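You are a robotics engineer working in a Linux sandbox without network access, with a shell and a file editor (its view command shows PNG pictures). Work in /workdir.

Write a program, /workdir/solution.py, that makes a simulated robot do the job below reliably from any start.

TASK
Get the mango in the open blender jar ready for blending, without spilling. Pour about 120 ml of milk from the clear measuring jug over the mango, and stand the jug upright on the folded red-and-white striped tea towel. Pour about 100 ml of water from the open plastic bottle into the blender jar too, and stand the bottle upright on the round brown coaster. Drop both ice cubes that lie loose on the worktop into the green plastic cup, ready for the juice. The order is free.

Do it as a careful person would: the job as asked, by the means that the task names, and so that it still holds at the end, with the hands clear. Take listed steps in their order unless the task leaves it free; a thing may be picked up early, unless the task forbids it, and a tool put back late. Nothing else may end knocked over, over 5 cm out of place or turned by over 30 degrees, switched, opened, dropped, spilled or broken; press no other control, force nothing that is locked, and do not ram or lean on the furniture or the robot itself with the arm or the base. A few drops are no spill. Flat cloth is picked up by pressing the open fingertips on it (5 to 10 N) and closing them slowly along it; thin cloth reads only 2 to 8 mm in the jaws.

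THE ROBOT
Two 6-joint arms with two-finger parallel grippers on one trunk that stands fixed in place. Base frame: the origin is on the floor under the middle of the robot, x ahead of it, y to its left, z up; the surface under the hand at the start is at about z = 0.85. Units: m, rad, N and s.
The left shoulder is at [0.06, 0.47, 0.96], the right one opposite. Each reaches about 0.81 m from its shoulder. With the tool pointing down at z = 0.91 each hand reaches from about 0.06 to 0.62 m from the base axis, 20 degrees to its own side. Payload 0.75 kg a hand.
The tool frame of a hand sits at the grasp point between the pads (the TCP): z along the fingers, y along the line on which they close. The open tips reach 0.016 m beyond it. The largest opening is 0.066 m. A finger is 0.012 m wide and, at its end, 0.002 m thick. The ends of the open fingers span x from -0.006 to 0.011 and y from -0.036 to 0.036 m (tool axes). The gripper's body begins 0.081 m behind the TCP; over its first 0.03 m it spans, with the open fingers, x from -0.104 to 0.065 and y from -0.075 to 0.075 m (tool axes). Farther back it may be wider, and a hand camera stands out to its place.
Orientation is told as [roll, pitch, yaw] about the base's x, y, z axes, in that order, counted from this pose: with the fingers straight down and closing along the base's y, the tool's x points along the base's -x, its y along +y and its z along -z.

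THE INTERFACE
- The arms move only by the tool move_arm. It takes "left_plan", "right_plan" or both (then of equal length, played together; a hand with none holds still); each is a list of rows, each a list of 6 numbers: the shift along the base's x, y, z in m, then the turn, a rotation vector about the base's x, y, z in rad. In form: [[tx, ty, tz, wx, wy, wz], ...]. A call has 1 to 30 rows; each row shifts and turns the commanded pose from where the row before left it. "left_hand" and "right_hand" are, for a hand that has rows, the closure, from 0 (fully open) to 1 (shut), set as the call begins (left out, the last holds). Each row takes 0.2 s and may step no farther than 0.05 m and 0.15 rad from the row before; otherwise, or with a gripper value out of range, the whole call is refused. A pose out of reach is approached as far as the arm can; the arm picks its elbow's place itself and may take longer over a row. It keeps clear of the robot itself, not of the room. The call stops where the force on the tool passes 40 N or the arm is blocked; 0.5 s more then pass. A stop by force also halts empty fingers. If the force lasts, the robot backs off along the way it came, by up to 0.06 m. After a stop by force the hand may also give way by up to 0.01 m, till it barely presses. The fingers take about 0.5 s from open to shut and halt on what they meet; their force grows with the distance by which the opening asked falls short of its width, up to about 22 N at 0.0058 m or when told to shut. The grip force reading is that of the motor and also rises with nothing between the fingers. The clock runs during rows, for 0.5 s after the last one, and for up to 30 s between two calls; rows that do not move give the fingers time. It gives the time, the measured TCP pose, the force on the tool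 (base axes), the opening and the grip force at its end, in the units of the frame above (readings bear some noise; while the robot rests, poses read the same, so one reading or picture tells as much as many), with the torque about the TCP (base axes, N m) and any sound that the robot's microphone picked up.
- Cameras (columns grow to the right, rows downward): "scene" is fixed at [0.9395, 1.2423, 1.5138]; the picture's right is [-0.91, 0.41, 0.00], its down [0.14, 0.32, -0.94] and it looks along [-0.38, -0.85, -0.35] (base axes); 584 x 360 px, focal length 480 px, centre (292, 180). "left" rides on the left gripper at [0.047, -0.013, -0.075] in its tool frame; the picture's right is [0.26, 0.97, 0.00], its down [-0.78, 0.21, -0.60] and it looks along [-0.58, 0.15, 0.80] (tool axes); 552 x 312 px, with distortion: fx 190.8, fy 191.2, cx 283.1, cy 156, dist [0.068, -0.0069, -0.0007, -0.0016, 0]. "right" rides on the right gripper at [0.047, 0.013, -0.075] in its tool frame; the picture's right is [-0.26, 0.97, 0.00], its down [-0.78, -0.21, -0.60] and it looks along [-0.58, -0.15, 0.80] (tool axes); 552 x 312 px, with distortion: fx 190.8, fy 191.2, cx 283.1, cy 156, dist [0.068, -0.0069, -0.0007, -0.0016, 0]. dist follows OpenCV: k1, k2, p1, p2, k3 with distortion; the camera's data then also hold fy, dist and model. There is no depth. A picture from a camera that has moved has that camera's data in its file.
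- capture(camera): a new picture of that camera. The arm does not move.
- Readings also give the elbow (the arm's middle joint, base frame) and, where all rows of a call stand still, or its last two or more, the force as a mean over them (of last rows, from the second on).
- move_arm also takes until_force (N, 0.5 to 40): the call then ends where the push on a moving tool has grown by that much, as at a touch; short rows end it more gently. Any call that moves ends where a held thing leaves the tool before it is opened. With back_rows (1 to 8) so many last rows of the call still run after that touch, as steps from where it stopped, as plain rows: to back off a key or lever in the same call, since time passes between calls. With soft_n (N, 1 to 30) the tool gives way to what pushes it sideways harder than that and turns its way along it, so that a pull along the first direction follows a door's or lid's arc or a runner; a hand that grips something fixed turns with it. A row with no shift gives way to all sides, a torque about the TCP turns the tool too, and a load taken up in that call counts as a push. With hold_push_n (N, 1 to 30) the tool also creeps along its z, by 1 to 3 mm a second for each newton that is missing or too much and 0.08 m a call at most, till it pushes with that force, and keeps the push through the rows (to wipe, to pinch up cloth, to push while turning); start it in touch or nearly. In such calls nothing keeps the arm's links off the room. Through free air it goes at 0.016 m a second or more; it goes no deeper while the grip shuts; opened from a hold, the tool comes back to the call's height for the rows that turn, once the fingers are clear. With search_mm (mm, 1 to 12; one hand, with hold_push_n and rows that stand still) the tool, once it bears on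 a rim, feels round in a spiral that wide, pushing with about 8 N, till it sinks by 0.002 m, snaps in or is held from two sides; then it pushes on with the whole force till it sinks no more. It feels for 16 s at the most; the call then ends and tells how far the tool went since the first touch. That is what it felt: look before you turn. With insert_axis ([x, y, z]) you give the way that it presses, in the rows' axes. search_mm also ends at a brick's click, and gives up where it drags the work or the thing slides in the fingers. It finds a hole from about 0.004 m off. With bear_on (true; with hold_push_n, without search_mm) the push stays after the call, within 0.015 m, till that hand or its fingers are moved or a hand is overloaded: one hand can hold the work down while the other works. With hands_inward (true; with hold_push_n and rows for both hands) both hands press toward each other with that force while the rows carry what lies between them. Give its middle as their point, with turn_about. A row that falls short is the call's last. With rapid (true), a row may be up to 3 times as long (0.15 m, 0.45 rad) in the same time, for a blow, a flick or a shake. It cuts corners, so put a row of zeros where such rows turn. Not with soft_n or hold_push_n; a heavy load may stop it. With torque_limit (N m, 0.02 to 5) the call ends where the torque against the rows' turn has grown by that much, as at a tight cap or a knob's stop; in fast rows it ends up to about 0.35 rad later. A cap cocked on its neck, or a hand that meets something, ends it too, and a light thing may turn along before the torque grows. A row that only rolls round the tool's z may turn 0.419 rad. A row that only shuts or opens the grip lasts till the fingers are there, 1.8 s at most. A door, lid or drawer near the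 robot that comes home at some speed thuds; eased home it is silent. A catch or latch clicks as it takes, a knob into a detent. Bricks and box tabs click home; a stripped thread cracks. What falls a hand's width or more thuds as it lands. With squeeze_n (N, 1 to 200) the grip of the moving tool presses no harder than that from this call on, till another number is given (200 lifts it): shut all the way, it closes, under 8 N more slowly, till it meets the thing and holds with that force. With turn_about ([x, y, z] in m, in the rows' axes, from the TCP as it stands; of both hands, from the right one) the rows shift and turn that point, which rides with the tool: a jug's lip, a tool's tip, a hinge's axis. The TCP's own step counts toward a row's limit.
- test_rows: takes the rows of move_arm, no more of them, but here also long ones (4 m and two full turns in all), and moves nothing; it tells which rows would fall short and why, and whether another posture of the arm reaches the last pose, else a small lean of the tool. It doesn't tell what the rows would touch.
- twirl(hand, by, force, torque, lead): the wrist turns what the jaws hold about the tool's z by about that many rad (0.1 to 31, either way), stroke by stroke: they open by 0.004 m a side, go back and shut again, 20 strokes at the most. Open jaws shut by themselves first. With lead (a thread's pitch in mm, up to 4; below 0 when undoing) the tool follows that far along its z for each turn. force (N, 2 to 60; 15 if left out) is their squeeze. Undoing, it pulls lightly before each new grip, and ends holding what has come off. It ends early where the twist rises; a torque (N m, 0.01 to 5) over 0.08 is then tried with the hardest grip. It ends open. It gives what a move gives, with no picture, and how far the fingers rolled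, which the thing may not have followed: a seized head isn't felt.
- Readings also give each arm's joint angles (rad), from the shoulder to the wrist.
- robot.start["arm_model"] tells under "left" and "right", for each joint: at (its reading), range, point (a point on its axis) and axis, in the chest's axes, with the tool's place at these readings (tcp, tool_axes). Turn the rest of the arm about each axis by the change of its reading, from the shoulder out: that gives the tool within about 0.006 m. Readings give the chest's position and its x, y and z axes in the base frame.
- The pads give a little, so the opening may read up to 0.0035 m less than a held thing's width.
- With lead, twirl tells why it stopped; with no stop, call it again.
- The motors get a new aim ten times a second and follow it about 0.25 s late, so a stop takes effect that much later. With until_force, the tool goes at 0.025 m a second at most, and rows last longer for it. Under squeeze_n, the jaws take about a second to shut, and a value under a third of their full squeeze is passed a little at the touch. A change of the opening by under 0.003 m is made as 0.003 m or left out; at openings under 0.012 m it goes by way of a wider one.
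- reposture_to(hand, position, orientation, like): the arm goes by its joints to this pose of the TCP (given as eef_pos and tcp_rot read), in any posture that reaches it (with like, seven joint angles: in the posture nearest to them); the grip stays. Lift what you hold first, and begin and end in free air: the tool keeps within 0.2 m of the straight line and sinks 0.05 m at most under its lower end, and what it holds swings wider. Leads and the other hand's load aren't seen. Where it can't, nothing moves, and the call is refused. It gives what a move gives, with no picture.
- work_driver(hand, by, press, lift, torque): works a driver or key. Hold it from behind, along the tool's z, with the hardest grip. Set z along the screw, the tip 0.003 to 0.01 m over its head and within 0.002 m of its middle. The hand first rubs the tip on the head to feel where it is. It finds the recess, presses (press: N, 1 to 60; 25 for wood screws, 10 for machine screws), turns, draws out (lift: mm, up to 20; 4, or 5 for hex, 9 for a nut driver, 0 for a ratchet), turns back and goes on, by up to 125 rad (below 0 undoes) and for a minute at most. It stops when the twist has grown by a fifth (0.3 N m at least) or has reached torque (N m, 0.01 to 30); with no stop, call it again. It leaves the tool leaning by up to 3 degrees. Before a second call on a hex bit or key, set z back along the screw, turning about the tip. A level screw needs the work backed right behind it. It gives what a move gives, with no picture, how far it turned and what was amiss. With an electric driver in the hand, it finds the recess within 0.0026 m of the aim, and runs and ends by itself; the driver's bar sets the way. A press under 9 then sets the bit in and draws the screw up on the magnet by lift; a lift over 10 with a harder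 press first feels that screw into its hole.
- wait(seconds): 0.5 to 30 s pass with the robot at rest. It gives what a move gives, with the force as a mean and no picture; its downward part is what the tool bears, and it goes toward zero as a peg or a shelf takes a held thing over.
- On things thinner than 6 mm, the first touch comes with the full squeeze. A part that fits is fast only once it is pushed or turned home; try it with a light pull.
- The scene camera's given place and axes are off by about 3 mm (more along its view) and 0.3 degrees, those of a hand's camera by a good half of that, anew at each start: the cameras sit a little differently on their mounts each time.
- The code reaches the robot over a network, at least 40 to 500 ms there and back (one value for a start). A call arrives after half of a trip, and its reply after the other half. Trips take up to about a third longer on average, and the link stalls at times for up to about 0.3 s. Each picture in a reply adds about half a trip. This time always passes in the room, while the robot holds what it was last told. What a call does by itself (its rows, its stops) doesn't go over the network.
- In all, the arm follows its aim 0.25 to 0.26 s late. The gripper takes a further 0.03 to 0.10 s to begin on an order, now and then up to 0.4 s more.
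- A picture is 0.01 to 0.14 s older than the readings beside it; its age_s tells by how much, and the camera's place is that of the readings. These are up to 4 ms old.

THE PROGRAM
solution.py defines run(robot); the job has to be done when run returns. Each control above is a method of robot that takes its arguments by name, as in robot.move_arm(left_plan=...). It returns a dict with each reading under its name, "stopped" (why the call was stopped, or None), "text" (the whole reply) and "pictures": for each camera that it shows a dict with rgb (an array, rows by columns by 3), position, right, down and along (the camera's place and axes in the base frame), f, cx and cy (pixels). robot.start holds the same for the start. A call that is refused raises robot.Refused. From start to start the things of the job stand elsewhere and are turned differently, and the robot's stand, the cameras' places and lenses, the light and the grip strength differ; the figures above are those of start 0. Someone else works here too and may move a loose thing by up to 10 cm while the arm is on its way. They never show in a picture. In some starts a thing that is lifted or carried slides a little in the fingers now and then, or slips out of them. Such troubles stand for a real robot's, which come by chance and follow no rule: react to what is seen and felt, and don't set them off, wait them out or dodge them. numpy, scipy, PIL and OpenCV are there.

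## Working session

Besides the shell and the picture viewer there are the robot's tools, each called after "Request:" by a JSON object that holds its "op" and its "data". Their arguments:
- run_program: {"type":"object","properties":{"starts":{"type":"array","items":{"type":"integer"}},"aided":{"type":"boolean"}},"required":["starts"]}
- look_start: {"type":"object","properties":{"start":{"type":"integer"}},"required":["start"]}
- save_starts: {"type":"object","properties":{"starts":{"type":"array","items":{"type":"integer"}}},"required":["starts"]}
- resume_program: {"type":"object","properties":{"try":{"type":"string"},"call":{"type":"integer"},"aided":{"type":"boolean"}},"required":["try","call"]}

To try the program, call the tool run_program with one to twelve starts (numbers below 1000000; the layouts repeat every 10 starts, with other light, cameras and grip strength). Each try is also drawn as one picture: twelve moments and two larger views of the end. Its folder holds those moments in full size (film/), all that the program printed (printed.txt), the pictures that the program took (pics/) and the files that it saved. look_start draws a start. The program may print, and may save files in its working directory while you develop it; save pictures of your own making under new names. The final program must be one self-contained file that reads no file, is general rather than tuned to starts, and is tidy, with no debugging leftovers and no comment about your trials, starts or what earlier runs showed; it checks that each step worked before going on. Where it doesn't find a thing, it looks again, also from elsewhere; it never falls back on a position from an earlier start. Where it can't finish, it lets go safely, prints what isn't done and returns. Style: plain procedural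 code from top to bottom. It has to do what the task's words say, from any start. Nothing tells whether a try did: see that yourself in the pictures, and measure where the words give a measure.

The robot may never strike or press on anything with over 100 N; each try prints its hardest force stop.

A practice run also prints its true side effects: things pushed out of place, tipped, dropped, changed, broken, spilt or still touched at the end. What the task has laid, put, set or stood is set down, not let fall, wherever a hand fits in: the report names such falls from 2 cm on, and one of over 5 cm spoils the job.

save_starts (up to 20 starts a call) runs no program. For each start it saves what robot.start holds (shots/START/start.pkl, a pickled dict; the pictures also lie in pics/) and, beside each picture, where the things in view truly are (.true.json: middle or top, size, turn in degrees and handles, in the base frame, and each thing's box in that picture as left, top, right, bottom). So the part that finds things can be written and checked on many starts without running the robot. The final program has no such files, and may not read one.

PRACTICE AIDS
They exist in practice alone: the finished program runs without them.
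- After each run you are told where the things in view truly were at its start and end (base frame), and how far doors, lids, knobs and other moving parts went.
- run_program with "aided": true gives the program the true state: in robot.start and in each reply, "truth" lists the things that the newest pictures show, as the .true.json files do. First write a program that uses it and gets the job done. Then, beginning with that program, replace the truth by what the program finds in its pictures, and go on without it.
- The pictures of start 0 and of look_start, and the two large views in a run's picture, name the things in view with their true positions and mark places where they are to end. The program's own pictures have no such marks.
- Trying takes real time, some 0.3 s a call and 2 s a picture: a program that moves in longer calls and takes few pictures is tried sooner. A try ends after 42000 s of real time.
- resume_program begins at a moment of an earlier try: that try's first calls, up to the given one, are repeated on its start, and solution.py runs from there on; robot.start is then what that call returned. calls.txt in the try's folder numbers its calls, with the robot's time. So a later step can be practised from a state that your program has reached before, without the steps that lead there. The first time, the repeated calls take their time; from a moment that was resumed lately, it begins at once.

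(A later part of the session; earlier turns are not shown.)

Request:
{"op": "run_program", "data": {"starts": [50,51,52,53,54,55,56,57,58,59]}}

```text
start 50: the program ran to its end; ended at 415 s after 291 calls; force stops 0; side effects: none; picture: runs/038_start50/film.png
truly, at the start (base frame, m): measuring jug middle [0.304, -0.139, 0.922], turned 98.0 degrees; blender jar middle [0.48, 0.076, 0.966], turned -90.0 degrees; folded tea towel middle [0.611, -0.185, 0.858], turned 92.0 degrees; water bottle middle [0.462, 0.243, 0.956], turned 5.0 degrees; coaster middle [0.423, 0.491, 0.853], turned 80.0 degrees; plastic cup middle [0.305, 0.044, 0.9], turned 18.0 degrees; ice cube middle [0.285, 0.258, 0.861], turned 46.0 degrees; tea strainer middle [0.35, -0.4, 0.874], turned -90.0 degrees; drinking glass middle [0.55, -0.5, 0.912], turned -30.0 degrees; drinking glass middle [0.54, -0.37, 0.912], turned -50.0 degrees; spoon middle [0.29, 0.8, 0.859], turned -90.0 degrees; mango middle [0.618, 0.448, 0.883], turned -28.0 degrees; mango piece middle [0.485, 0.12, 0.989], turned -16.0 degrees; mango piece middle [0.456, 0.115, 0.952], turned -101.0 degrees
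truly, at the end (base frame, m): measuring jug middle [0.602, -0.168, 0.939], turned 151.0 degrees; blender jar middle [0.48, 0.076, 0.966], turned -90.0 degrees; folded tea towel middle [0.613, -0.188, 0.858], turned 94.0 degrees; water bottle middle [0.426, 0.489, 0.962], turned 115.0 degrees; coaster middle [0.423, 0.491, 0.853], turned 79.0 degrees; ice cube middle [0.3, 0.034, 0.887], turned -176.0 degrees; plastic cup middle [0.305, 0.044, 0.9], turned 18.0 degrees; tea strainer middle [0.35, -0.4, 0.874], turned -90.0 degrees; drinking glass middle [0.55, -0.5, 0.912], turned -30.0 degrees; drinking glass middle [0.54, -0.37, 0.912], turned -50.0 degrees; mango middle [0.618, 0.448, 0.883], turned -28.0 degrees; mango piece middle [0.486, 0.12, 0.989], turned -14.0 degrees
truly, parts that move: blender speed dial turns from 0 (shut) to 120 (open) degrees: 0 at the start, 0 to 0 on the way, 0 at the end; drive coupling turns from 0 (shut) to 360 (open) degrees: -0 at the start, -0 to -0 on the way, -0 at the end; pulse button slides from 0 (shut) to 3 (open) mm: -0 at the start, -0 to -0 on the way, -0 at the end; safety pin slides from 0 (shut) to 5 (open) mm: -0 at the start, -0 to -0 on the way, -0 at the end; top counter drawer slides from 0 (shut) to 475 (open) mm: 0 at the start, 0 to 0 on the way, 0 at the end; left counter cupboard door turns from 0 (shut) to 108 (open) degrees: 0 at the start, 0 to 0 on the way, 0 at the end
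Poured 102 ml of water.
Poured 120 ml of milk.
Done.

start 51: the program ran to its end; ended at 387 s after 283 calls; force stops 0; side effects: none; picture: runs/038_start51/film.png
truly, at the start (base frame, m): measuring jug middle [0.281, -0.243, 0.922], turned 84.0 degrees; blender jar middle [0.48, 0.026, 0.966], turned -90.0 degrees; folded tea towel middle [0.629, -0.236, 0.858], turned -174.0 degrees; water bottle middle [0.368, 0.204, 0.956], turned -117.0 degrees; coaster middle [0.353, 0.357, 0.853], turned 163.0 degrees; plastic cup middle [0.26, 0.033, 0.9], turned -3.0 degrees; tea strainer middle [0.35, -0.45, 0.874], turned -90.0 degrees; drinking glass middle [0.54, -0.42, 0.912], turned -50.0 degrees; drinking glass middle [0.55, -0.55, 0.912], turned -30.0 degrees; spoon middle [0.29, 0.75, 0.859], turned -90.0 degrees; mango middle [0.618, 0.398, 0.883], turned -28.0 degrees; mango middle [0.65, 0.477, 0.884], turned -20.0 degrees
truly, at the end (base frame, m): measuring jug middle [0.61, -0.227, 0.939], turned 141.0 degrees; blender jar middle [0.48, 0.026, 0.966], turned -90.0 degrees; folded tea towel middle [0.631, -0.239, 0.858], turned -172.0 degrees; water bottle middle [0.35, 0.354, 0.962], turned -138.0 degrees; coaster middle [0.353, 0.357, 0.853], turned 163.0 degrees; plastic cup middle [0.259, 0.035, 0.9], turned -3.0 degrees; ice cube middle [0.256, 0.024, 0.865], turned -8.0 degrees; tea strainer middle [0.35, -0.45, 0.874], turned -90.0 degrees; drinking glass middle [0.54, -0.42, 0.912], turned -50.0 degrees; drinking glass middle [0.55, -0.55, 0.912], turned -30.0 degrees; mango middle [0.65, 0.477, 0.884], turned -20.0 degrees
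truly, parts that move: blender speed dial turns from 0 (shut) to 120 (open) degrees: 0 at the start, 0 to 0 on the way, 0 at the end; drive coupling turns from 0 (shut) to 360 (open) degrees: -0 at the start, -0 to -0 on the way, -0 at the end; pulse button slides from 0 (shut) to 3 (open) mm: -0 at the start, -0 to -0 on the way, -0 at the end; top counter drawer slides from 0 (shut) to 475 (open) mm: 0 at the start, 0 to 0 on the way, 0 at the end; left counter cupboard door turns from 0 (shut) to 108 (open) degrees: 0 at the start, 0 to 0 on the way, 0 at the end
Poured 96 ml of water.
Poured 121 ml of milk.
Done.

start 52: the program ran to its end; ended at 419 s after 304 calls; force stops 0; side effects: none; picture: runs/038_start52/film.png
truly, at the start (base frame, m): measuring jug middle [0.317, -0.246, 0.922], turned 158.0 degrees; blender jar middle [0.48, -0.024, 0.966], turned -90.0 degrees; folded tea towel middle [0.563, -0.227, 0.858], turned 100.0 degrees; water bottle middle [0.422, 0.174, 0.956], turned 18.0 degrees; coaster middle [0.334, 0.359, 0.853], turned -72.0 degrees; plastic cup middle [0.352, -0.067, 0.9], turned 172.0 degrees; tea strainer middle [0.35, -0.5, 0.874], turned -90.0 degrees; drinking glass middle [0.54, -0.47, 0.912], turned -50.0 degrees; spoon middle [0.29, 0.7, 0.859], turned -90.0 degrees; drinking glass middle [0.55, -0.6, 0.912], turned -30.0 degrees; mango middle [0.618, 0.348, 0.883], turned -28.0 degrees
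truly, at the end (base frame, m): measuring jug middle [0.545, -0.212, 0.939], turned 160.0 degrees; blender jar middle [0.48, -0.024, 0.966], turned -90.0 degrees; folded tea towel middle [0.566, -0.229, 0.858], turned 101.0 degrees; water bottle middle [0.335, 0.357, 0.962], turned -22.0 degrees; coaster middle [0.334, 0.359, 0.853], turned -72.0 degrees; plastic cup middle [0.352, -0.066, 0.9], turned 172.0 degrees; tea strainer middle [0.35, -0.5, 0.874], turned -90.0 degrees; drinking glass middle [0.54, -0.47, 0.912], turned -50.0 degrees; spoon middle [0.29, 0.7, 0.859], turned -90.0 degrees; drinking glass middle [0.55, -0.6, 0.912], turned -30.0 degrees; mango middle [0.618, 0.348, 0.883], turned -28.0 degrees
truly, parts that move: blender speed dial turns from 0 (shut) to 120 (open) degrees: 0 at the start, 0 to 0 on the way, 0 at the end; drive coupling turns from 0 (shut) to 360 (open) degrees: -0 at the start, -0 to -0 on the way, -0 at the end; pulse button slides from 0 (shut) to 3 (open) mm: -0 at the start, -0 to -0 on the way, -0 at the end; safety pin slides from 0 (shut) to 5 (open) mm: -0 at the start, -0 to -0 on the way, -0 at the end; left counter cupboard door turns from 0 (shut) to 108 (open) degrees: 0 at the start, 0 to 0 on the way, 0 at the end
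Poured 97 ml of water.
Poured 121 ml of milk.
Done.

start 53: the program ran to its end; ended at 477 s after 290 calls; force stops 0; side effects: none; picture: runs/038_start53/film.png
truly, at the start (base frame, m): measuring jug middle [0.322, -0.177, 0.922], turned -31.0 degrees; blender jar middle [0.48, 0.026, 0.966], turned -90.0 degrees; folded tea towel middle [0.636, -0.227, 0.858], turned -28.0 degrees; water bottle middle [0.413, 0.212, 0.956], turned 171.0 degrees; coaster middle [0.401, 0.352, 0.853], turned -44.0 degrees; plastic cup middle [0.263, 0.0, 0.9], turned 11.0 degrees; tea strainer middle [0.35, -0.45, 0.874], turned -90.0 degrees; drinking glass middle [0.54, -0.42, 0.912], turned -50.0 degrees; drinking glass middle [0.55, -0.55, 0.912], turned -30.0 degrees; spoon middle [0.29, 0.75, 0.859], turned -90.0 degrees; mango middle [0.618, 0.398, 0.883], turned -28.0 degrees; mango middle [0.65, 0.477, 0.884], turned -20.0 degrees
truly, at the end (base frame, m): measuring jug middle [0.626, -0.242, 0.939], turned -117.0 degrees; blender jar middle [0.48, 0.026, 0.966], turned -90.0 degrees; folded tea towel middle [0.637, -0.223, 0.858], turned -29.0 degrees; water bottle middle [0.405, 0.355, 0.962], turned -99.0 degrees; coaster middle [0.401, 0.352, 0.853], turned -44.0 degrees; plastic cup middle [0.263, 0.002, 0.9], turned 11.0 degrees; ice cube middle [0.258, -0.008, 0.865], turned -27.0 degrees; tea strainer middle [0.35, -0.45, 0.874], turned -90.0 degrees; drinking glass middle [0.54, -0.42, 0.912], turned -50.0 degrees; drinking glass middle [0.55, -0.55, 0.912], turned -30.0 degrees; mango middle [0.618, 0.398, 0.883], turned -28.0 degrees
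truly, parts that move: blender speed dial turns from 0 (shut) to 120 (open) degrees: 0 at the start, 0 to 0 on the way, 0 at the end; drive coupling turns from 0 (shut) to 360 (open) degrees: -0 at the start, -0 to -0 on the way, -0 at the end; pulse button slides from 0 (shut) to 3 (open) mm: -0 at the start, -0 to -0 on the way, -0 at the end; safety pin slides from 0 (shut) to 5 (open) mm: -0 at the start, -0 to -0 on the way, -0 at the end
Poured 104 ml of water.
Poured 124 ml of milk.
Done.

start 54: the program ran to its end; ended at 425 s after 296 calls; force stops 0; side effects: none; picture: runs/038_start54/film.png
truly, at the start (base frame, m): measuring jug middle [0.358, -0.237, 0.922], turned 97.0 degrees; blender jar middle [0.53, -0.024, 0.966], turned -90.0 degrees; folded tea towel middle [0.583, -0.259, 0.858], turned 158.0 degrees; water bottle middle [0.446, 0.186, 0.956], turned 44.0 degrees; coaster middle [0.377, 0.353, 0.853], turned 87.0 degrees; plastic cup middle [0.334, -0.065, 0.9], turned 106.0 degrees; ice cube middle [0.293, 0.191, 0.861], turned 111.0 degrees; tea strainer middle [0.4, -0.5, 0.874], turned -90.0 degrees; spoon middle [0.34, 0.7, 0.859], turned -90.0 degrees; drinking glass middle [0.59, -0.47, 0.912], turned -50.0 degrees; drinking glass middle [0.6, -0.6, 0.912], turned -30.0 degrees
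truly, at the end (base frame, m): measuring jug middle [0.561, -0.248, 0.939], turned 170.0 degrees; blender jar middle [0.53, -0.024, 0.966], turned -90.0 degrees; folded tea towel middle [0.587, -0.262, 0.858], turned 158.0 degrees; water bottle middle [0.379, 0.357, 0.962], turned 134.0 degrees; coaster middle [0.377, 0.353, 0.853], turned 87.0 degrees; plastic cup middle [0.334, -0.065, 0.9], turned 106.0 degrees; tea strainer middle [0.4, -0.5, 0.874], turned -90.0 degrees; drinking glass middle [0.59, -0.47, 0.912], turned -50.0 degrees; drinking glass middle [0.6, -0.6, 0.912], turned -30.0 degrees
truly, parts that move: blender speed dial turns from 0 (shut) to 120 (open) degrees: 0 at the start, 0 to 0 on the way, 0 at the end; drive coupling turns from 0 (shut) to 360 (open) degrees: -0 at the start, -0 to -0 on the way, -0 at the end; pulse button slides from 0 (shut) to 3 (open) mm: -0 at the start, -0 to -0 on the way, -0 at the end; safety pin slides from 0 (shut) to 5 (open) mm: -0 at the start, -0 to -0 on the way, -0 at the end; left counter cupboard door turns from 0 (shut) to 108 (open) degrees: 0 at the start, 0 to 0 on the way, 0 at the end
Poured 101 ml of water.
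Poured 123 ml of milk.
Done.

start 55: the program ran to its end; ended at 428 s after 303 calls; force stops 0; side effects: none; picture: runs/038_start55/film.png
truly, at the start (base frame, m): measuring jug middle [0.349, -0.271, 0.922], turned -40.0 degrees; blender jar middle [0.48, -0.024, 0.966], turned -90.0 degrees; folded tea towel middle [0.637, -0.223, 0.858], turned 90.0 degrees; water bottle middle [0.395, 0.132, 0.956], turned 179.0 degrees; coaster middle [0.383, 0.294, 0.853], turned 97.0 degrees; plastic cup middle [0.268, -0.092, 0.9], turned 55.0 degrees; ice cube middle [0.382, -0.035, 0.861], turned 164.0 degrees; tea strainer middle [0.35, -0.5, 0.874], turned -90.0 degrees; drinking glass middle [0.54, -0.47, 0.912], turned -50.0 degrees; spoon middle [0.29, 0.7, 0.859], turned -90.0 degrees; drinking glass middle [0.55, -0.6, 0.912], turned -30.0 degrees; mango middle [0.618, 0.348, 0.883], turned -28.0 degrees; mango middle [0.65, 0.427, 0.884], turned -20.0 degrees
truly, at the end (base frame, m): measuring jug middle [0.642, -0.25, 0.939], turned -108.0 degrees; blender jar middle [0.48, -0.024, 0.966], turned -90.0 degrees; folded tea towel middle [0.639, -0.219, 0.858], turned 90.0 degrees; water bottle middle [0.38, 0.29, 0.962], turned -109.0 degrees; coaster middle [0.383, 0.294, 0.853], turned 97.0 degrees; plastic cup middle [0.268, -0.093, 0.9], turned 56.0 degrees; ice cube middle [0.273, -0.103, 0.865], turned 48.0 degrees; tea strainer middle [0.35, -0.5, 0.874], turned -90.0 degrees; drinking glass middle [0.54, -0.47, 0.912], turned -50.0 degrees; drinking glass middle [0.55, -0.6, 0.912], turned -30.0 degrees; mango middle [0.618, 0.348, 0.883], turned -28.0 degrees; mango middle [0.65, 0.427, 0.884], turned -20.0 degrees
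truly, parts that move: blender speed dial turns from 0 (shut) to 120 (open) degrees: 0 at the start, 0 to 0 on the way, 0 at the end; drive coupling turns from 0 (shut) to 360 (open) degrees: -0 at the start, -0 to -0 on the way, -0 at the end; pulse button slides from 0 (shut) to 3 (open) mm: -0 at the start, -0 to -0 on the way, -0 at the end; safety pin slides from 0 (shut) to 5 (open) mm: -0 at the start, -0 to -0 on the way, -0 at the end; left counter cupboard door turns from 0 (shut) to 108 (open) degrees: 0 at the start, 0 to 0 on the way, 0 at the end
Poured 103 ml of water.
Poured 117 ml of milk.
Done.

start 56: the program ran to its end; ended at 447 s after 292 calls; force stops 0; side effects: none; picture: runs/038_start56/film.png
truly, at the start (base frame, m): measuring jug middle [0.367, -0.157, 0.922], turned 173.0 degrees; blender jar middle [0.53, 0.026, 0.966], turned -90.0 degrees; folded tea towel middle [0.689, -0.245, 0.858], turned 175.0 degrees; water bottle middle [0.359, 0.315, 0.956], turned 171.0 degrees; coaster middle [0.47, 0.32, 0.853], turned -90.0 degrees; ice cube middle [0.32, 0.214, 0.861], turned -107.0 degrees; plastic cup middle [0.341, 0.027, 0.9], turned -77.0 degrees; tea strainer middle [0.4, -0.45, 0.874], turned -90.0 degrees; drinking glass middle [0.59, -0.42, 0.912], turned -50.0 degrees; spoon middle [0.34, 0.75, 0.859], turned -90.0 degrees; drinking glass middle [0.6, -0.55, 0.912], turned -30.0 degrees
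truly, at the end (base frame, m): measuring jug middle [0.664, -0.231, 0.939], turned 98.0 degrees; blender jar middle [0.53, 0.026, 0.966], turned -90.0 degrees; folded tea towel middle [0.689, -0.247, 0.858], turned 176.0 degrees; water bottle middle [0.473, 0.325, 0.962], turned 150.0 degrees; coaster middle [0.47, 0.32, 0.853], turned -90.0 degrees; plastic cup middle [0.341, 0.026, 0.9], turned -77.0 degrees; ice cube middle [0.334, 0.014, 0.887], turned -120.0 degrees; tea strainer middle [0.4, -0.45, 0.874], turned -90.0 degrees; drinking glass middle [0.59, -0.42, 0.912], turned -50.0 degrees; drinking glass middle [0.6, -0.55, 0.912], turned -30.0 degrees
truly, parts that move: blender speed dial turns from 0 (shut) to 120 (open) degrees: 0 at the start, 0 to 0 on the way, 0 at the end; drive coupling turns from 0 (shut) to 360 (open) degrees: -0 at the start, -0 to -0 on the way, -0 at the end; pulse button slides from 0 (shut) to 3 (open) mm: -0 at the start, -0 to -0 on the way, -0 at the end
Poured 100 ml of water.
Poured 120 ml of milk.
Done.

start 57: the program ran to its end; ended at 470 s after 285 calls; force stops 0; side effects: none; picture: runs/038_start57/film.png
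truly, at the start (base frame, m): measuring jug middle [0.352, -0.216, 0.922], turned 130.0 degrees; blender jar middle [0.53, 0.026, 0.966], turned -90.0 degrees; folded tea towel middle [0.661, -0.212, 0.858], turned 98.0 degrees; water bottle middle [0.338, 0.222, 0.956], turned -136.0 degrees; coaster middle [0.413, 0.404, 0.853], turned 92.0 degrees; ice cube middle [0.359, 0.084, 0.861], turned 13.0 degrees; plastic cup middle [0.392, -0.016, 0.9], turned -178.0 degrees; tea strainer middle [0.4, -0.45, 0.874], turned -90.0 degrees; spoon middle [0.34, 0.75, 0.859], turned -90.0 degrees; drinking glass middle [0.59, -0.42, 0.912], turned -50.0 degrees; drinking glass middle [0.6, -0.55, 0.912], turned -30.0 degrees
truly, at the end (base frame, m): measuring jug middle [0.641, -0.206, 0.939], turned 148.0 degrees; blender jar middle [0.53, 0.026, 0.966], turned -90.0 degrees; folded tea towel middle [0.662, -0.213, 0.858], turned 99.0 degrees; water bottle middle [0.412, 0.402, 0.962], turned -75.0 degrees; coaster middle [0.413, 0.404, 0.853], turned 92.0 degrees; ice cube middle [0.402, -0.021, 0.865], turned 61.0 degrees; plastic cup middle [0.392, -0.016, 0.9], turned -178.0 degrees; tea strainer middle [0.4, -0.45, 0.874], turned -90.0 degrees; drinking glass middle [0.59, -0.42, 0.912], turned -50.0 degrees; drinking glass middle [0.6, -0.55, 0.912], turned -30.0 degrees
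truly, parts that move: blender speed dial turns from 0 (shut) to 120 (open) degrees: 0 at the start, 0 to 0 on the way, 0 at the end; drive coupling turns from 0 (shut) to 360 (open) degrees: -0 at the start, -0 to -0 on the way, -0 at the end; pulse button slides from 0 (shut) to 3 (open) mm: -0 at the start, -0 to -0 on the way, -0 at the end; top counter drawer slides from 0 (shut) to 475 (open) mm: 0 at the start, 0 to 0 on the way, 0 at the end; left counter cupboard door turns from 0 (shut) to 108 (open) degrees: 0 at the start, 0 to 0 on the way, 0 at the end
Poured 97 ml of water.
Poured 119 ml of milk.
Done.

start 58: the program ran to its end; ended at 433 s after 302 calls; force stops 0; side effects: none; picture: runs/038_start58/film.png
truly, at the start (base frame, m): measuring jug middle [0.313, -0.346, 0.922], turned -9.0 degrees; blender jar middle [0.48, -0.074, 0.966], turned -90.0 degrees; folded tea towel middle [0.613, -0.318, 0.858], turned -159.0 degrees; water bottle middle [0.391, 0.158, 0.956], turned 136.0 degrees; coaster middle [0.408, 0.344, 0.853], turned -21.0 degrees; plastic cup middle [0.319, -0.079, 0.9], turned -109.0 degrees; tea strainer middle [0.35, -0.55, 0.874], turned -90.0 degrees; spoon middle [0.29, 0.65, 0.859], turned -90.0 degrees; drinking glass middle [0.54, -0.52, 0.912], turned -50.0 degrees; drinking glass middle [0.55, -0.65, 0.912], turned -30.0 degrees; mango piece middle [0.586, 0.649, 0.867], turned -60.0 degrees
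truly, at the end (base frame, m): measuring jug middle [0.61, -0.335, 0.939], turned -118.0 degrees; blender jar middle [0.48, -0.074, 0.966], turned -90.0 degrees; folded tea towel middle [0.616, -0.315, 0.858], turned -160.0 degrees; water bottle middle [0.407, 0.347, 0.962], turned -142.0 degrees; coaster middle [0.408, 0.344, 0.853], turned -21.0 degrees; plastic cup middle [0.319, -0.079, 0.9], turned -109.0 degrees; tea strainer middle [0.35, -0.55, 0.874], turned -90.0 degrees; spoon middle [0.29, 0.65, 0.859], turned -90.0 degrees; drinking glass middle [0.54, -0.52, 0.912], turned -50.0 degrees; drinking glass middle [0.55, -0.65, 0.912], turned -30.0 degrees
truly, parts that move: blender speed dial turns from 0 (shut) to 120 (open) degrees: 0 at the start, 0 to 0 on the way, 0 at the end; pulse button slides from 0 (shut) to 3 (open) mm: -0 at the start, -0 to -0 on the way, -0 at the end; drive coupling turns from 0 (shut) to 360 (open) degrees: -0 at the start, -0 to -0 on the way, -0 at the end; safety pin slides from 0 (shut) to 5 (open) mm: -0 at the start, -0 to -0 on the way, -0 at the end; top counter drawer slides from 0 (shut) to 475 (open) mm: 0 at the start, 0 to 0 on the way, 0 at the end
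Poured 103 ml of water.
Poured 121 ml of milk.
Done.

start 59: the program ran to its end; ended at 425 s after 307 calls; force stops 0; side effects: none; picture: runs/038_start59/film.png
truly, at the start (base frame, m): measuring jug middle [0.328, -0.222, 0.922], turned 124.0 degrees; blender jar middle [0.48, 0.026, 0.966], turned -90.0 degrees; folded tea towel middle [0.567, -0.239, 0.858], turned -94.0 degrees; water bottle middle [0.283, 0.34, 0.956], turned -97.0 degrees; coaster middle [0.417, 0.383, 0.853], turned 173.0 degrees; ice cube middle [0.348, 0.246, 0.861], turned 176.0 degrees; plastic cup middle [0.287, 0.022, 0.9], turned 137.0 degrees; ice cube middle [0.379, 0.197, 0.861], turned 45.0 degrees; tea strainer middle [0.35, -0.45, 0.874], turned -90.0 degrees; drinking glass middle [0.54, -0.42, 0.912], turned -50.0 degrees; drinking glass middle [0.55, -0.55, 0.912], turned -30.0 degrees; spoon middle [0.29, 0.75, 0.859], turned -90.0 degrees; mango middle [0.618, 0.398, 0.883], turned -28.0 degrees; mango middle [0.65, 0.477, 0.884], turned -20.0 degrees
truly, at the end (base frame, m): measuring jug middle [0.566, -0.224, 0.939], turned 102.0 degrees; blender jar middle [0.48, 0.026, 0.966], turned -90.0 degrees; folded tea towel middle [0.566, -0.245, 0.858], turned -93.0 degrees; water bottle middle [0.416, 0.385, 0.962], turned -68.0 degrees; coaster middle [0.417, 0.383, 0.853], turned 173.0 degrees; plastic cup middle [0.287, 0.021, 0.9], turned 137.0 degrees; ice cube middle [0.278, 0.017, 0.887], turned -31.0 degrees; tea strainer middle [0.35, -0.45, 0.874], turned -90.0 degrees; drinking glass middle [0.54, -0.42, 0.912], turned -50.0 degrees; drinking glass middle [0.55, -0.55, 0.912], turned -30.0 degrees; mango middle [0.618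, 0.398, 0.883], turned -28.0 degrees
truly, parts that move: blender speed dial turns from 0 (shut) to 120 (open) degrees: 0 at the start, 0 to 0 on the way, 0 at the end; drive coupling turns from 0 (shut) to 360 (open) degrees: -0 at the start, -0 to -0 on the way, -0 at the end; pulse button slides from 0 (shut) to 3 (open) mm: -0 at the start, -0 to -0 on the way, -0 at the end; safety pin slides from 0 (shut) to 5 (open) mm: -0 at the start, -0 to -0 on the way, -0 at the end
Poured 106 ml of water.
Poured 124 ml of milk.
Done.
```

```bash
cd /workdir; md5sum solution.py runs/038_start5[09]/solution.py; ls runs/038_start50 runs/038_start50/film; tail -12 runs/038_start50/calls.txt | cut -c1-200; for d in runs/038*; do ls $d/pics/*.png | tail -1; done; python3 - <<'EOF'
import glob,cv2,numpy as np
ims=[]
for d in sorted(glob.glob('/workdir/runs/038*')):
    im=cv2.imread(sorted(glob.glob(d+'/pics/*.png'))[-1]);f=im.astype(float)+4
    g=((f[...,1]>1.3*f[...,0])&(f[...,1]>1.3*f[...,2])).astype(np.uint8)
    n,l,st,c=cv2.connectedComponentsWithStats(g);u=c[1+st[1:,4].argmax()];z=3
    o=cv2.warpAffine(im,np.float32([[z,0,180-z*u[0]],[0,z,180-z*u[1]]]),(360,360),flags=cv2.INTER_CUBIC)
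    o=(255*(o/255.)**.7).astype(np.uint8);cv2.putText(o,d[-2:],(6,24),0,.8,(0,0,255),2);ims.append(o)
cv2.imwrite('/tmp/cups.png',np.vstack([np.hstack(ims[:5]),np.hstack(ims[5:])]))
EOF
```

```text
c03b467ea69e4805ee20e87352a8486c  solution.py
c03b467ea69e4805ee20e87352a8486c  runs/038_start50/solution.py
c03b467ea69e4805ee20e87352a8486c  runs/038_start59/solution.py
runs/038_start50:
calls.txt
film
film.png
pics
printed.txt
solution.py

runs/038_start50/film:
00_0s.png
01_16s.png
02_64s.png
03_82s.png
04_111s.png
05_133s.png
06_165s.png
07_197s.png
08_246s.png
09_290s.png
10_360s.png
11_415s.png
279 401.7 s move_arm
280 402.7 s move_arm
281 403.8 s move_arm
282 404.8 s move_arm
283 406.9 s move_arm
284 407.9 s move_arm
285 408.9 s move_arm
286 410.0 s move_arm
287 411.6 s move_arm
288 412.8 s reposture_to
289 413.0 s capture
290 415.3 s reposture_to
runs/038_start50/pics/327_left.png
runs/038_start51/pics/317_left.png
runs/038_start52/pics/340_right.png
runs/038_start53/pics/327_left.png
runs/038_start54/pics/332_right.png
runs/038_start55/pics/340_right.png
runs/038_start56/pics/328_left.png
runs/038_start57/pics/321_left.png
runs/038_start58/pics/337_right.png
runs/038_start59/pics/343_left.png
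```

View /workdir/runs/038_start58/film.png

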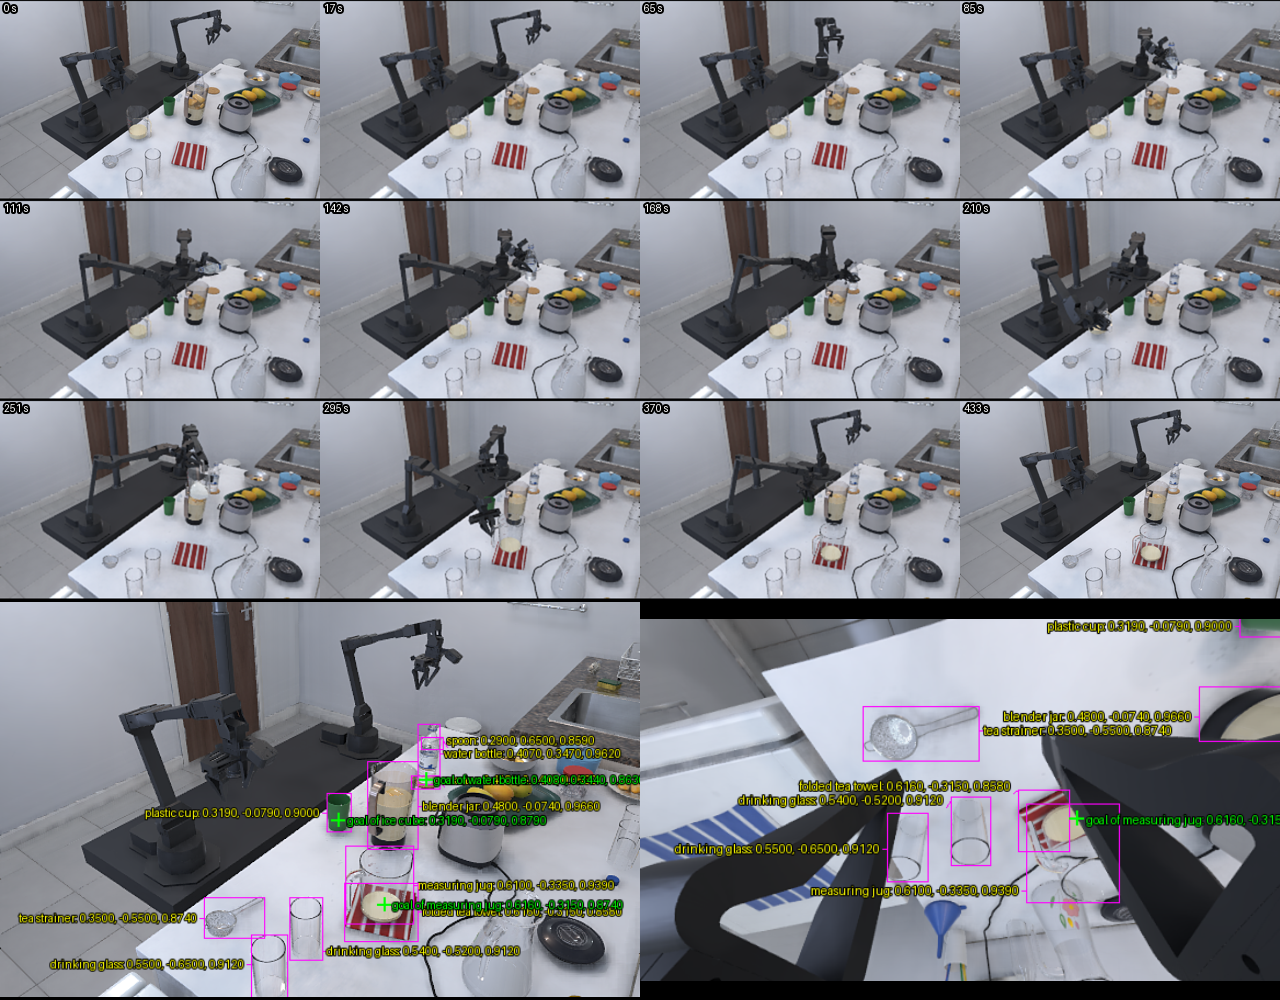

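View /tmp/cups.png

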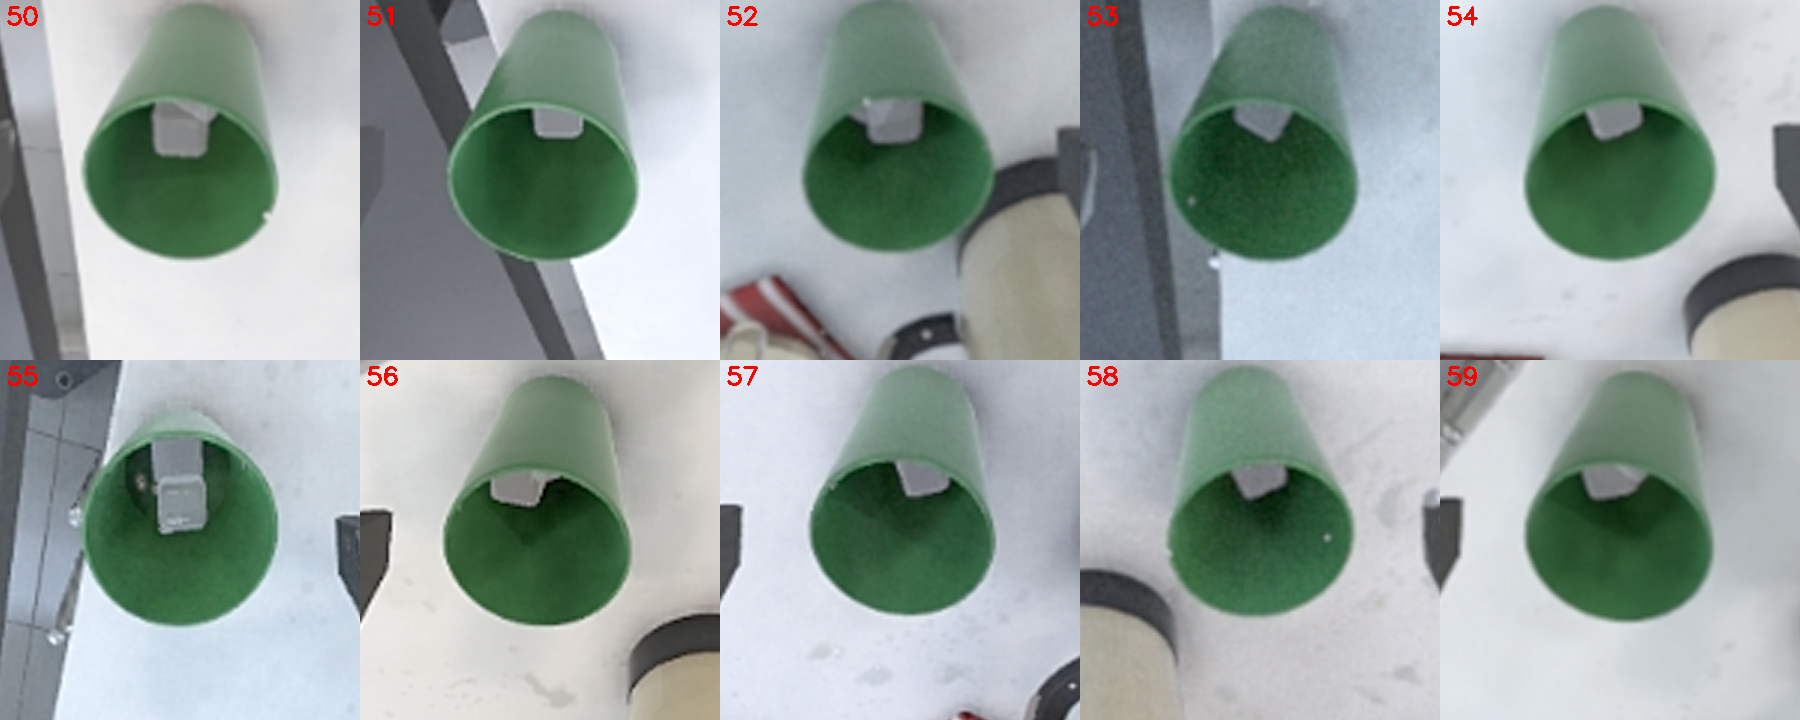

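```bash
cd /workdir; python3 - <<'EOF'
import glob,cv2,numpy as np
rows=[]
for s in (51,53,54,57,58):
    P=sorted(glob.glob(f'/workdir/runs/038_start{s}/pics/*.png'));row=[]
    for p in (P[-5],P[-2],P[-1]):
        im=(255*(cv2.imread(p)/255.)**.8).astype(np.uint8);cv2.putText(im,f'{s} '+p.split('/')[-1][:-4],(6,20),0,.6,(0,0,255),2);row.append(im)
    rows.append(np.hstack(row))
cv2.imwrite('/tmp/cups2.png',np.vstack(rows))
EOF
```

```text
(no output)
```

View /tmp/cups2.png

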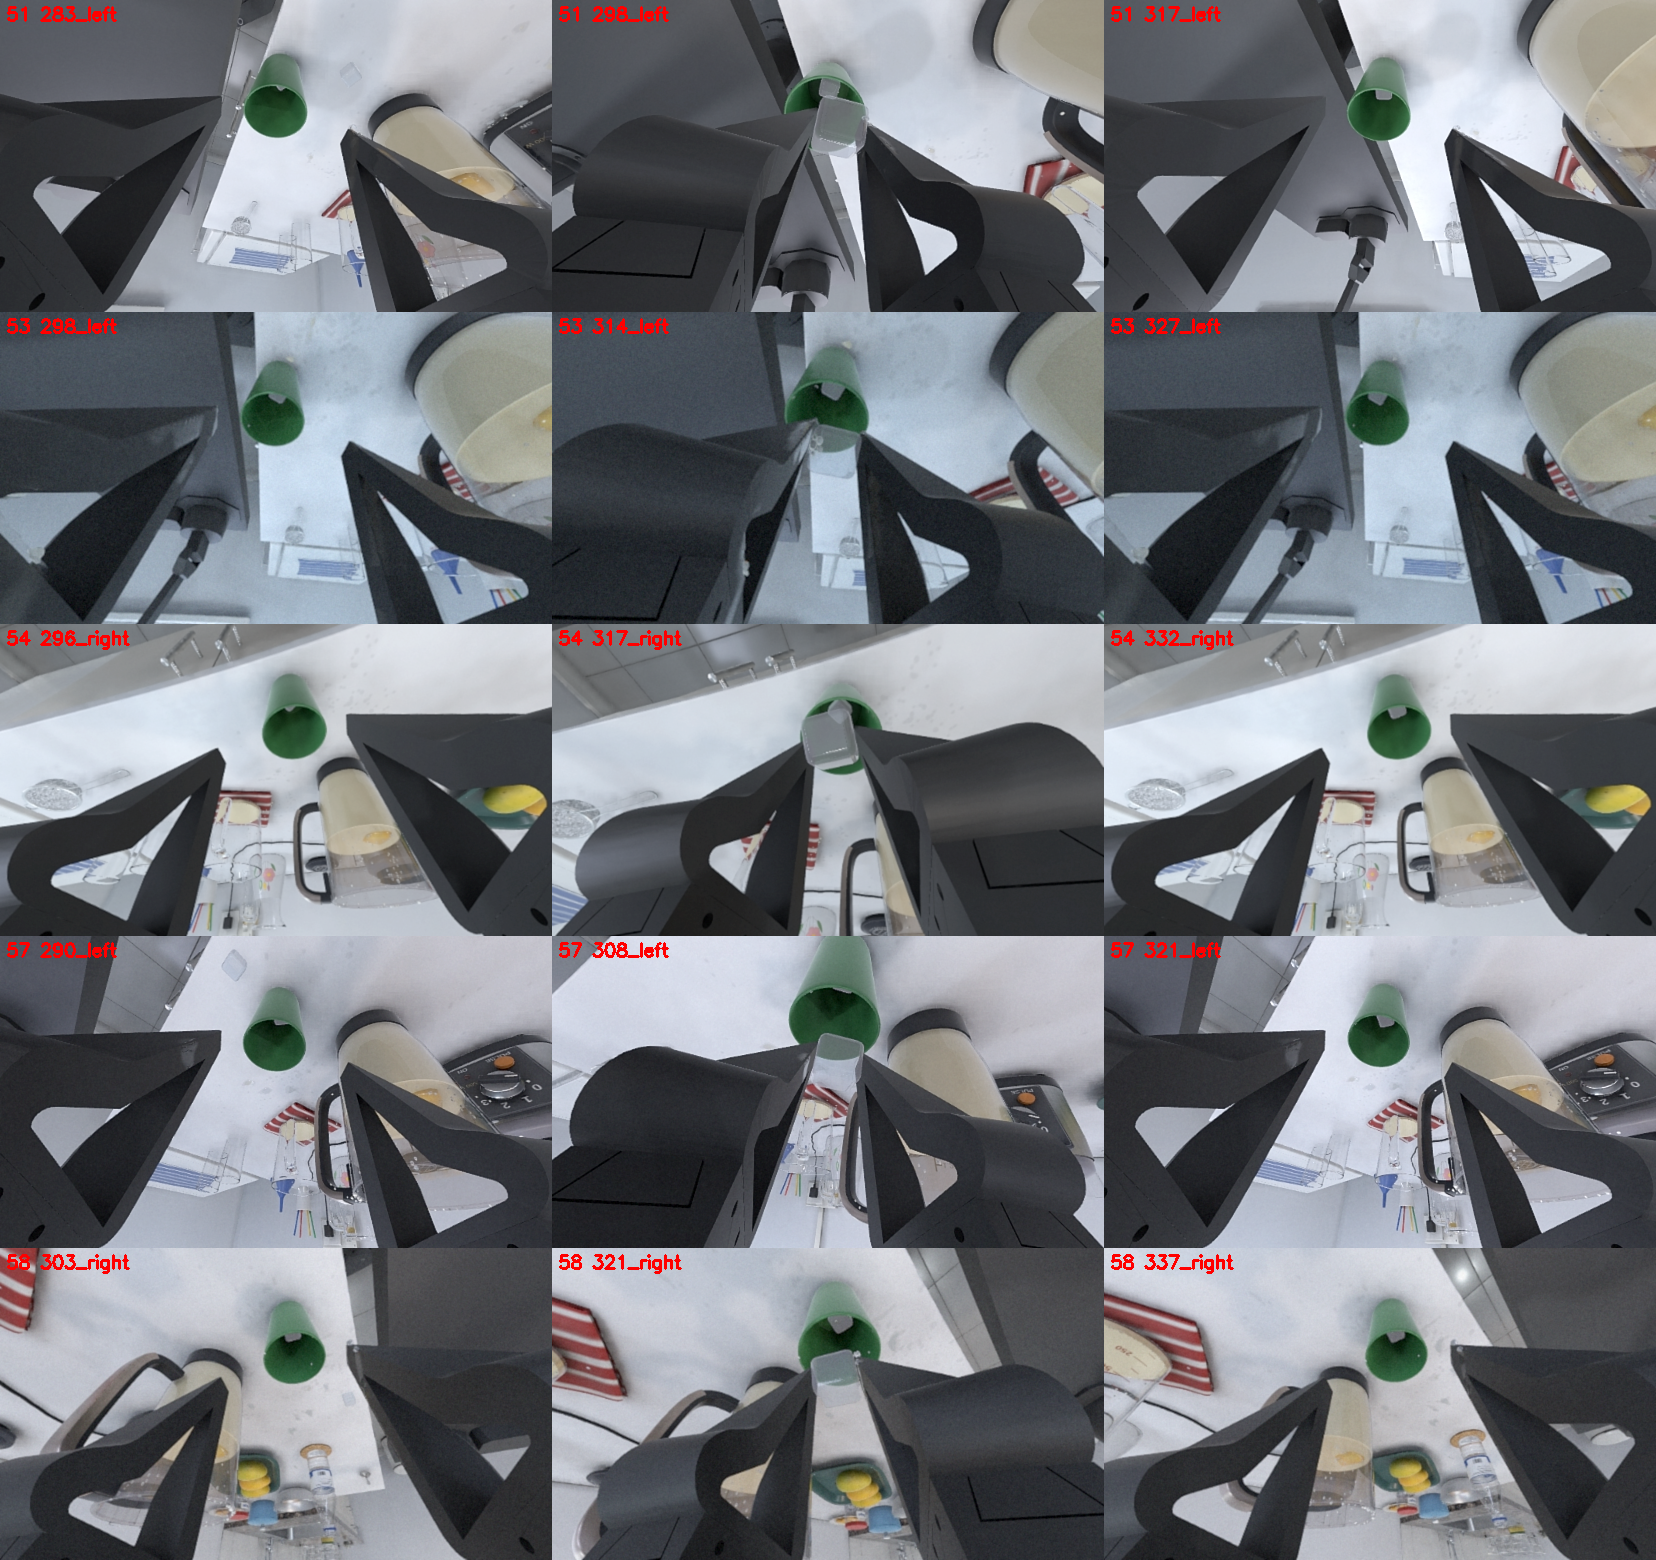

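```bash
cd /workdir; md5sum solution.py
```

```text
c03b467ea69e4805ee20e87352a8486c  solution.py
```

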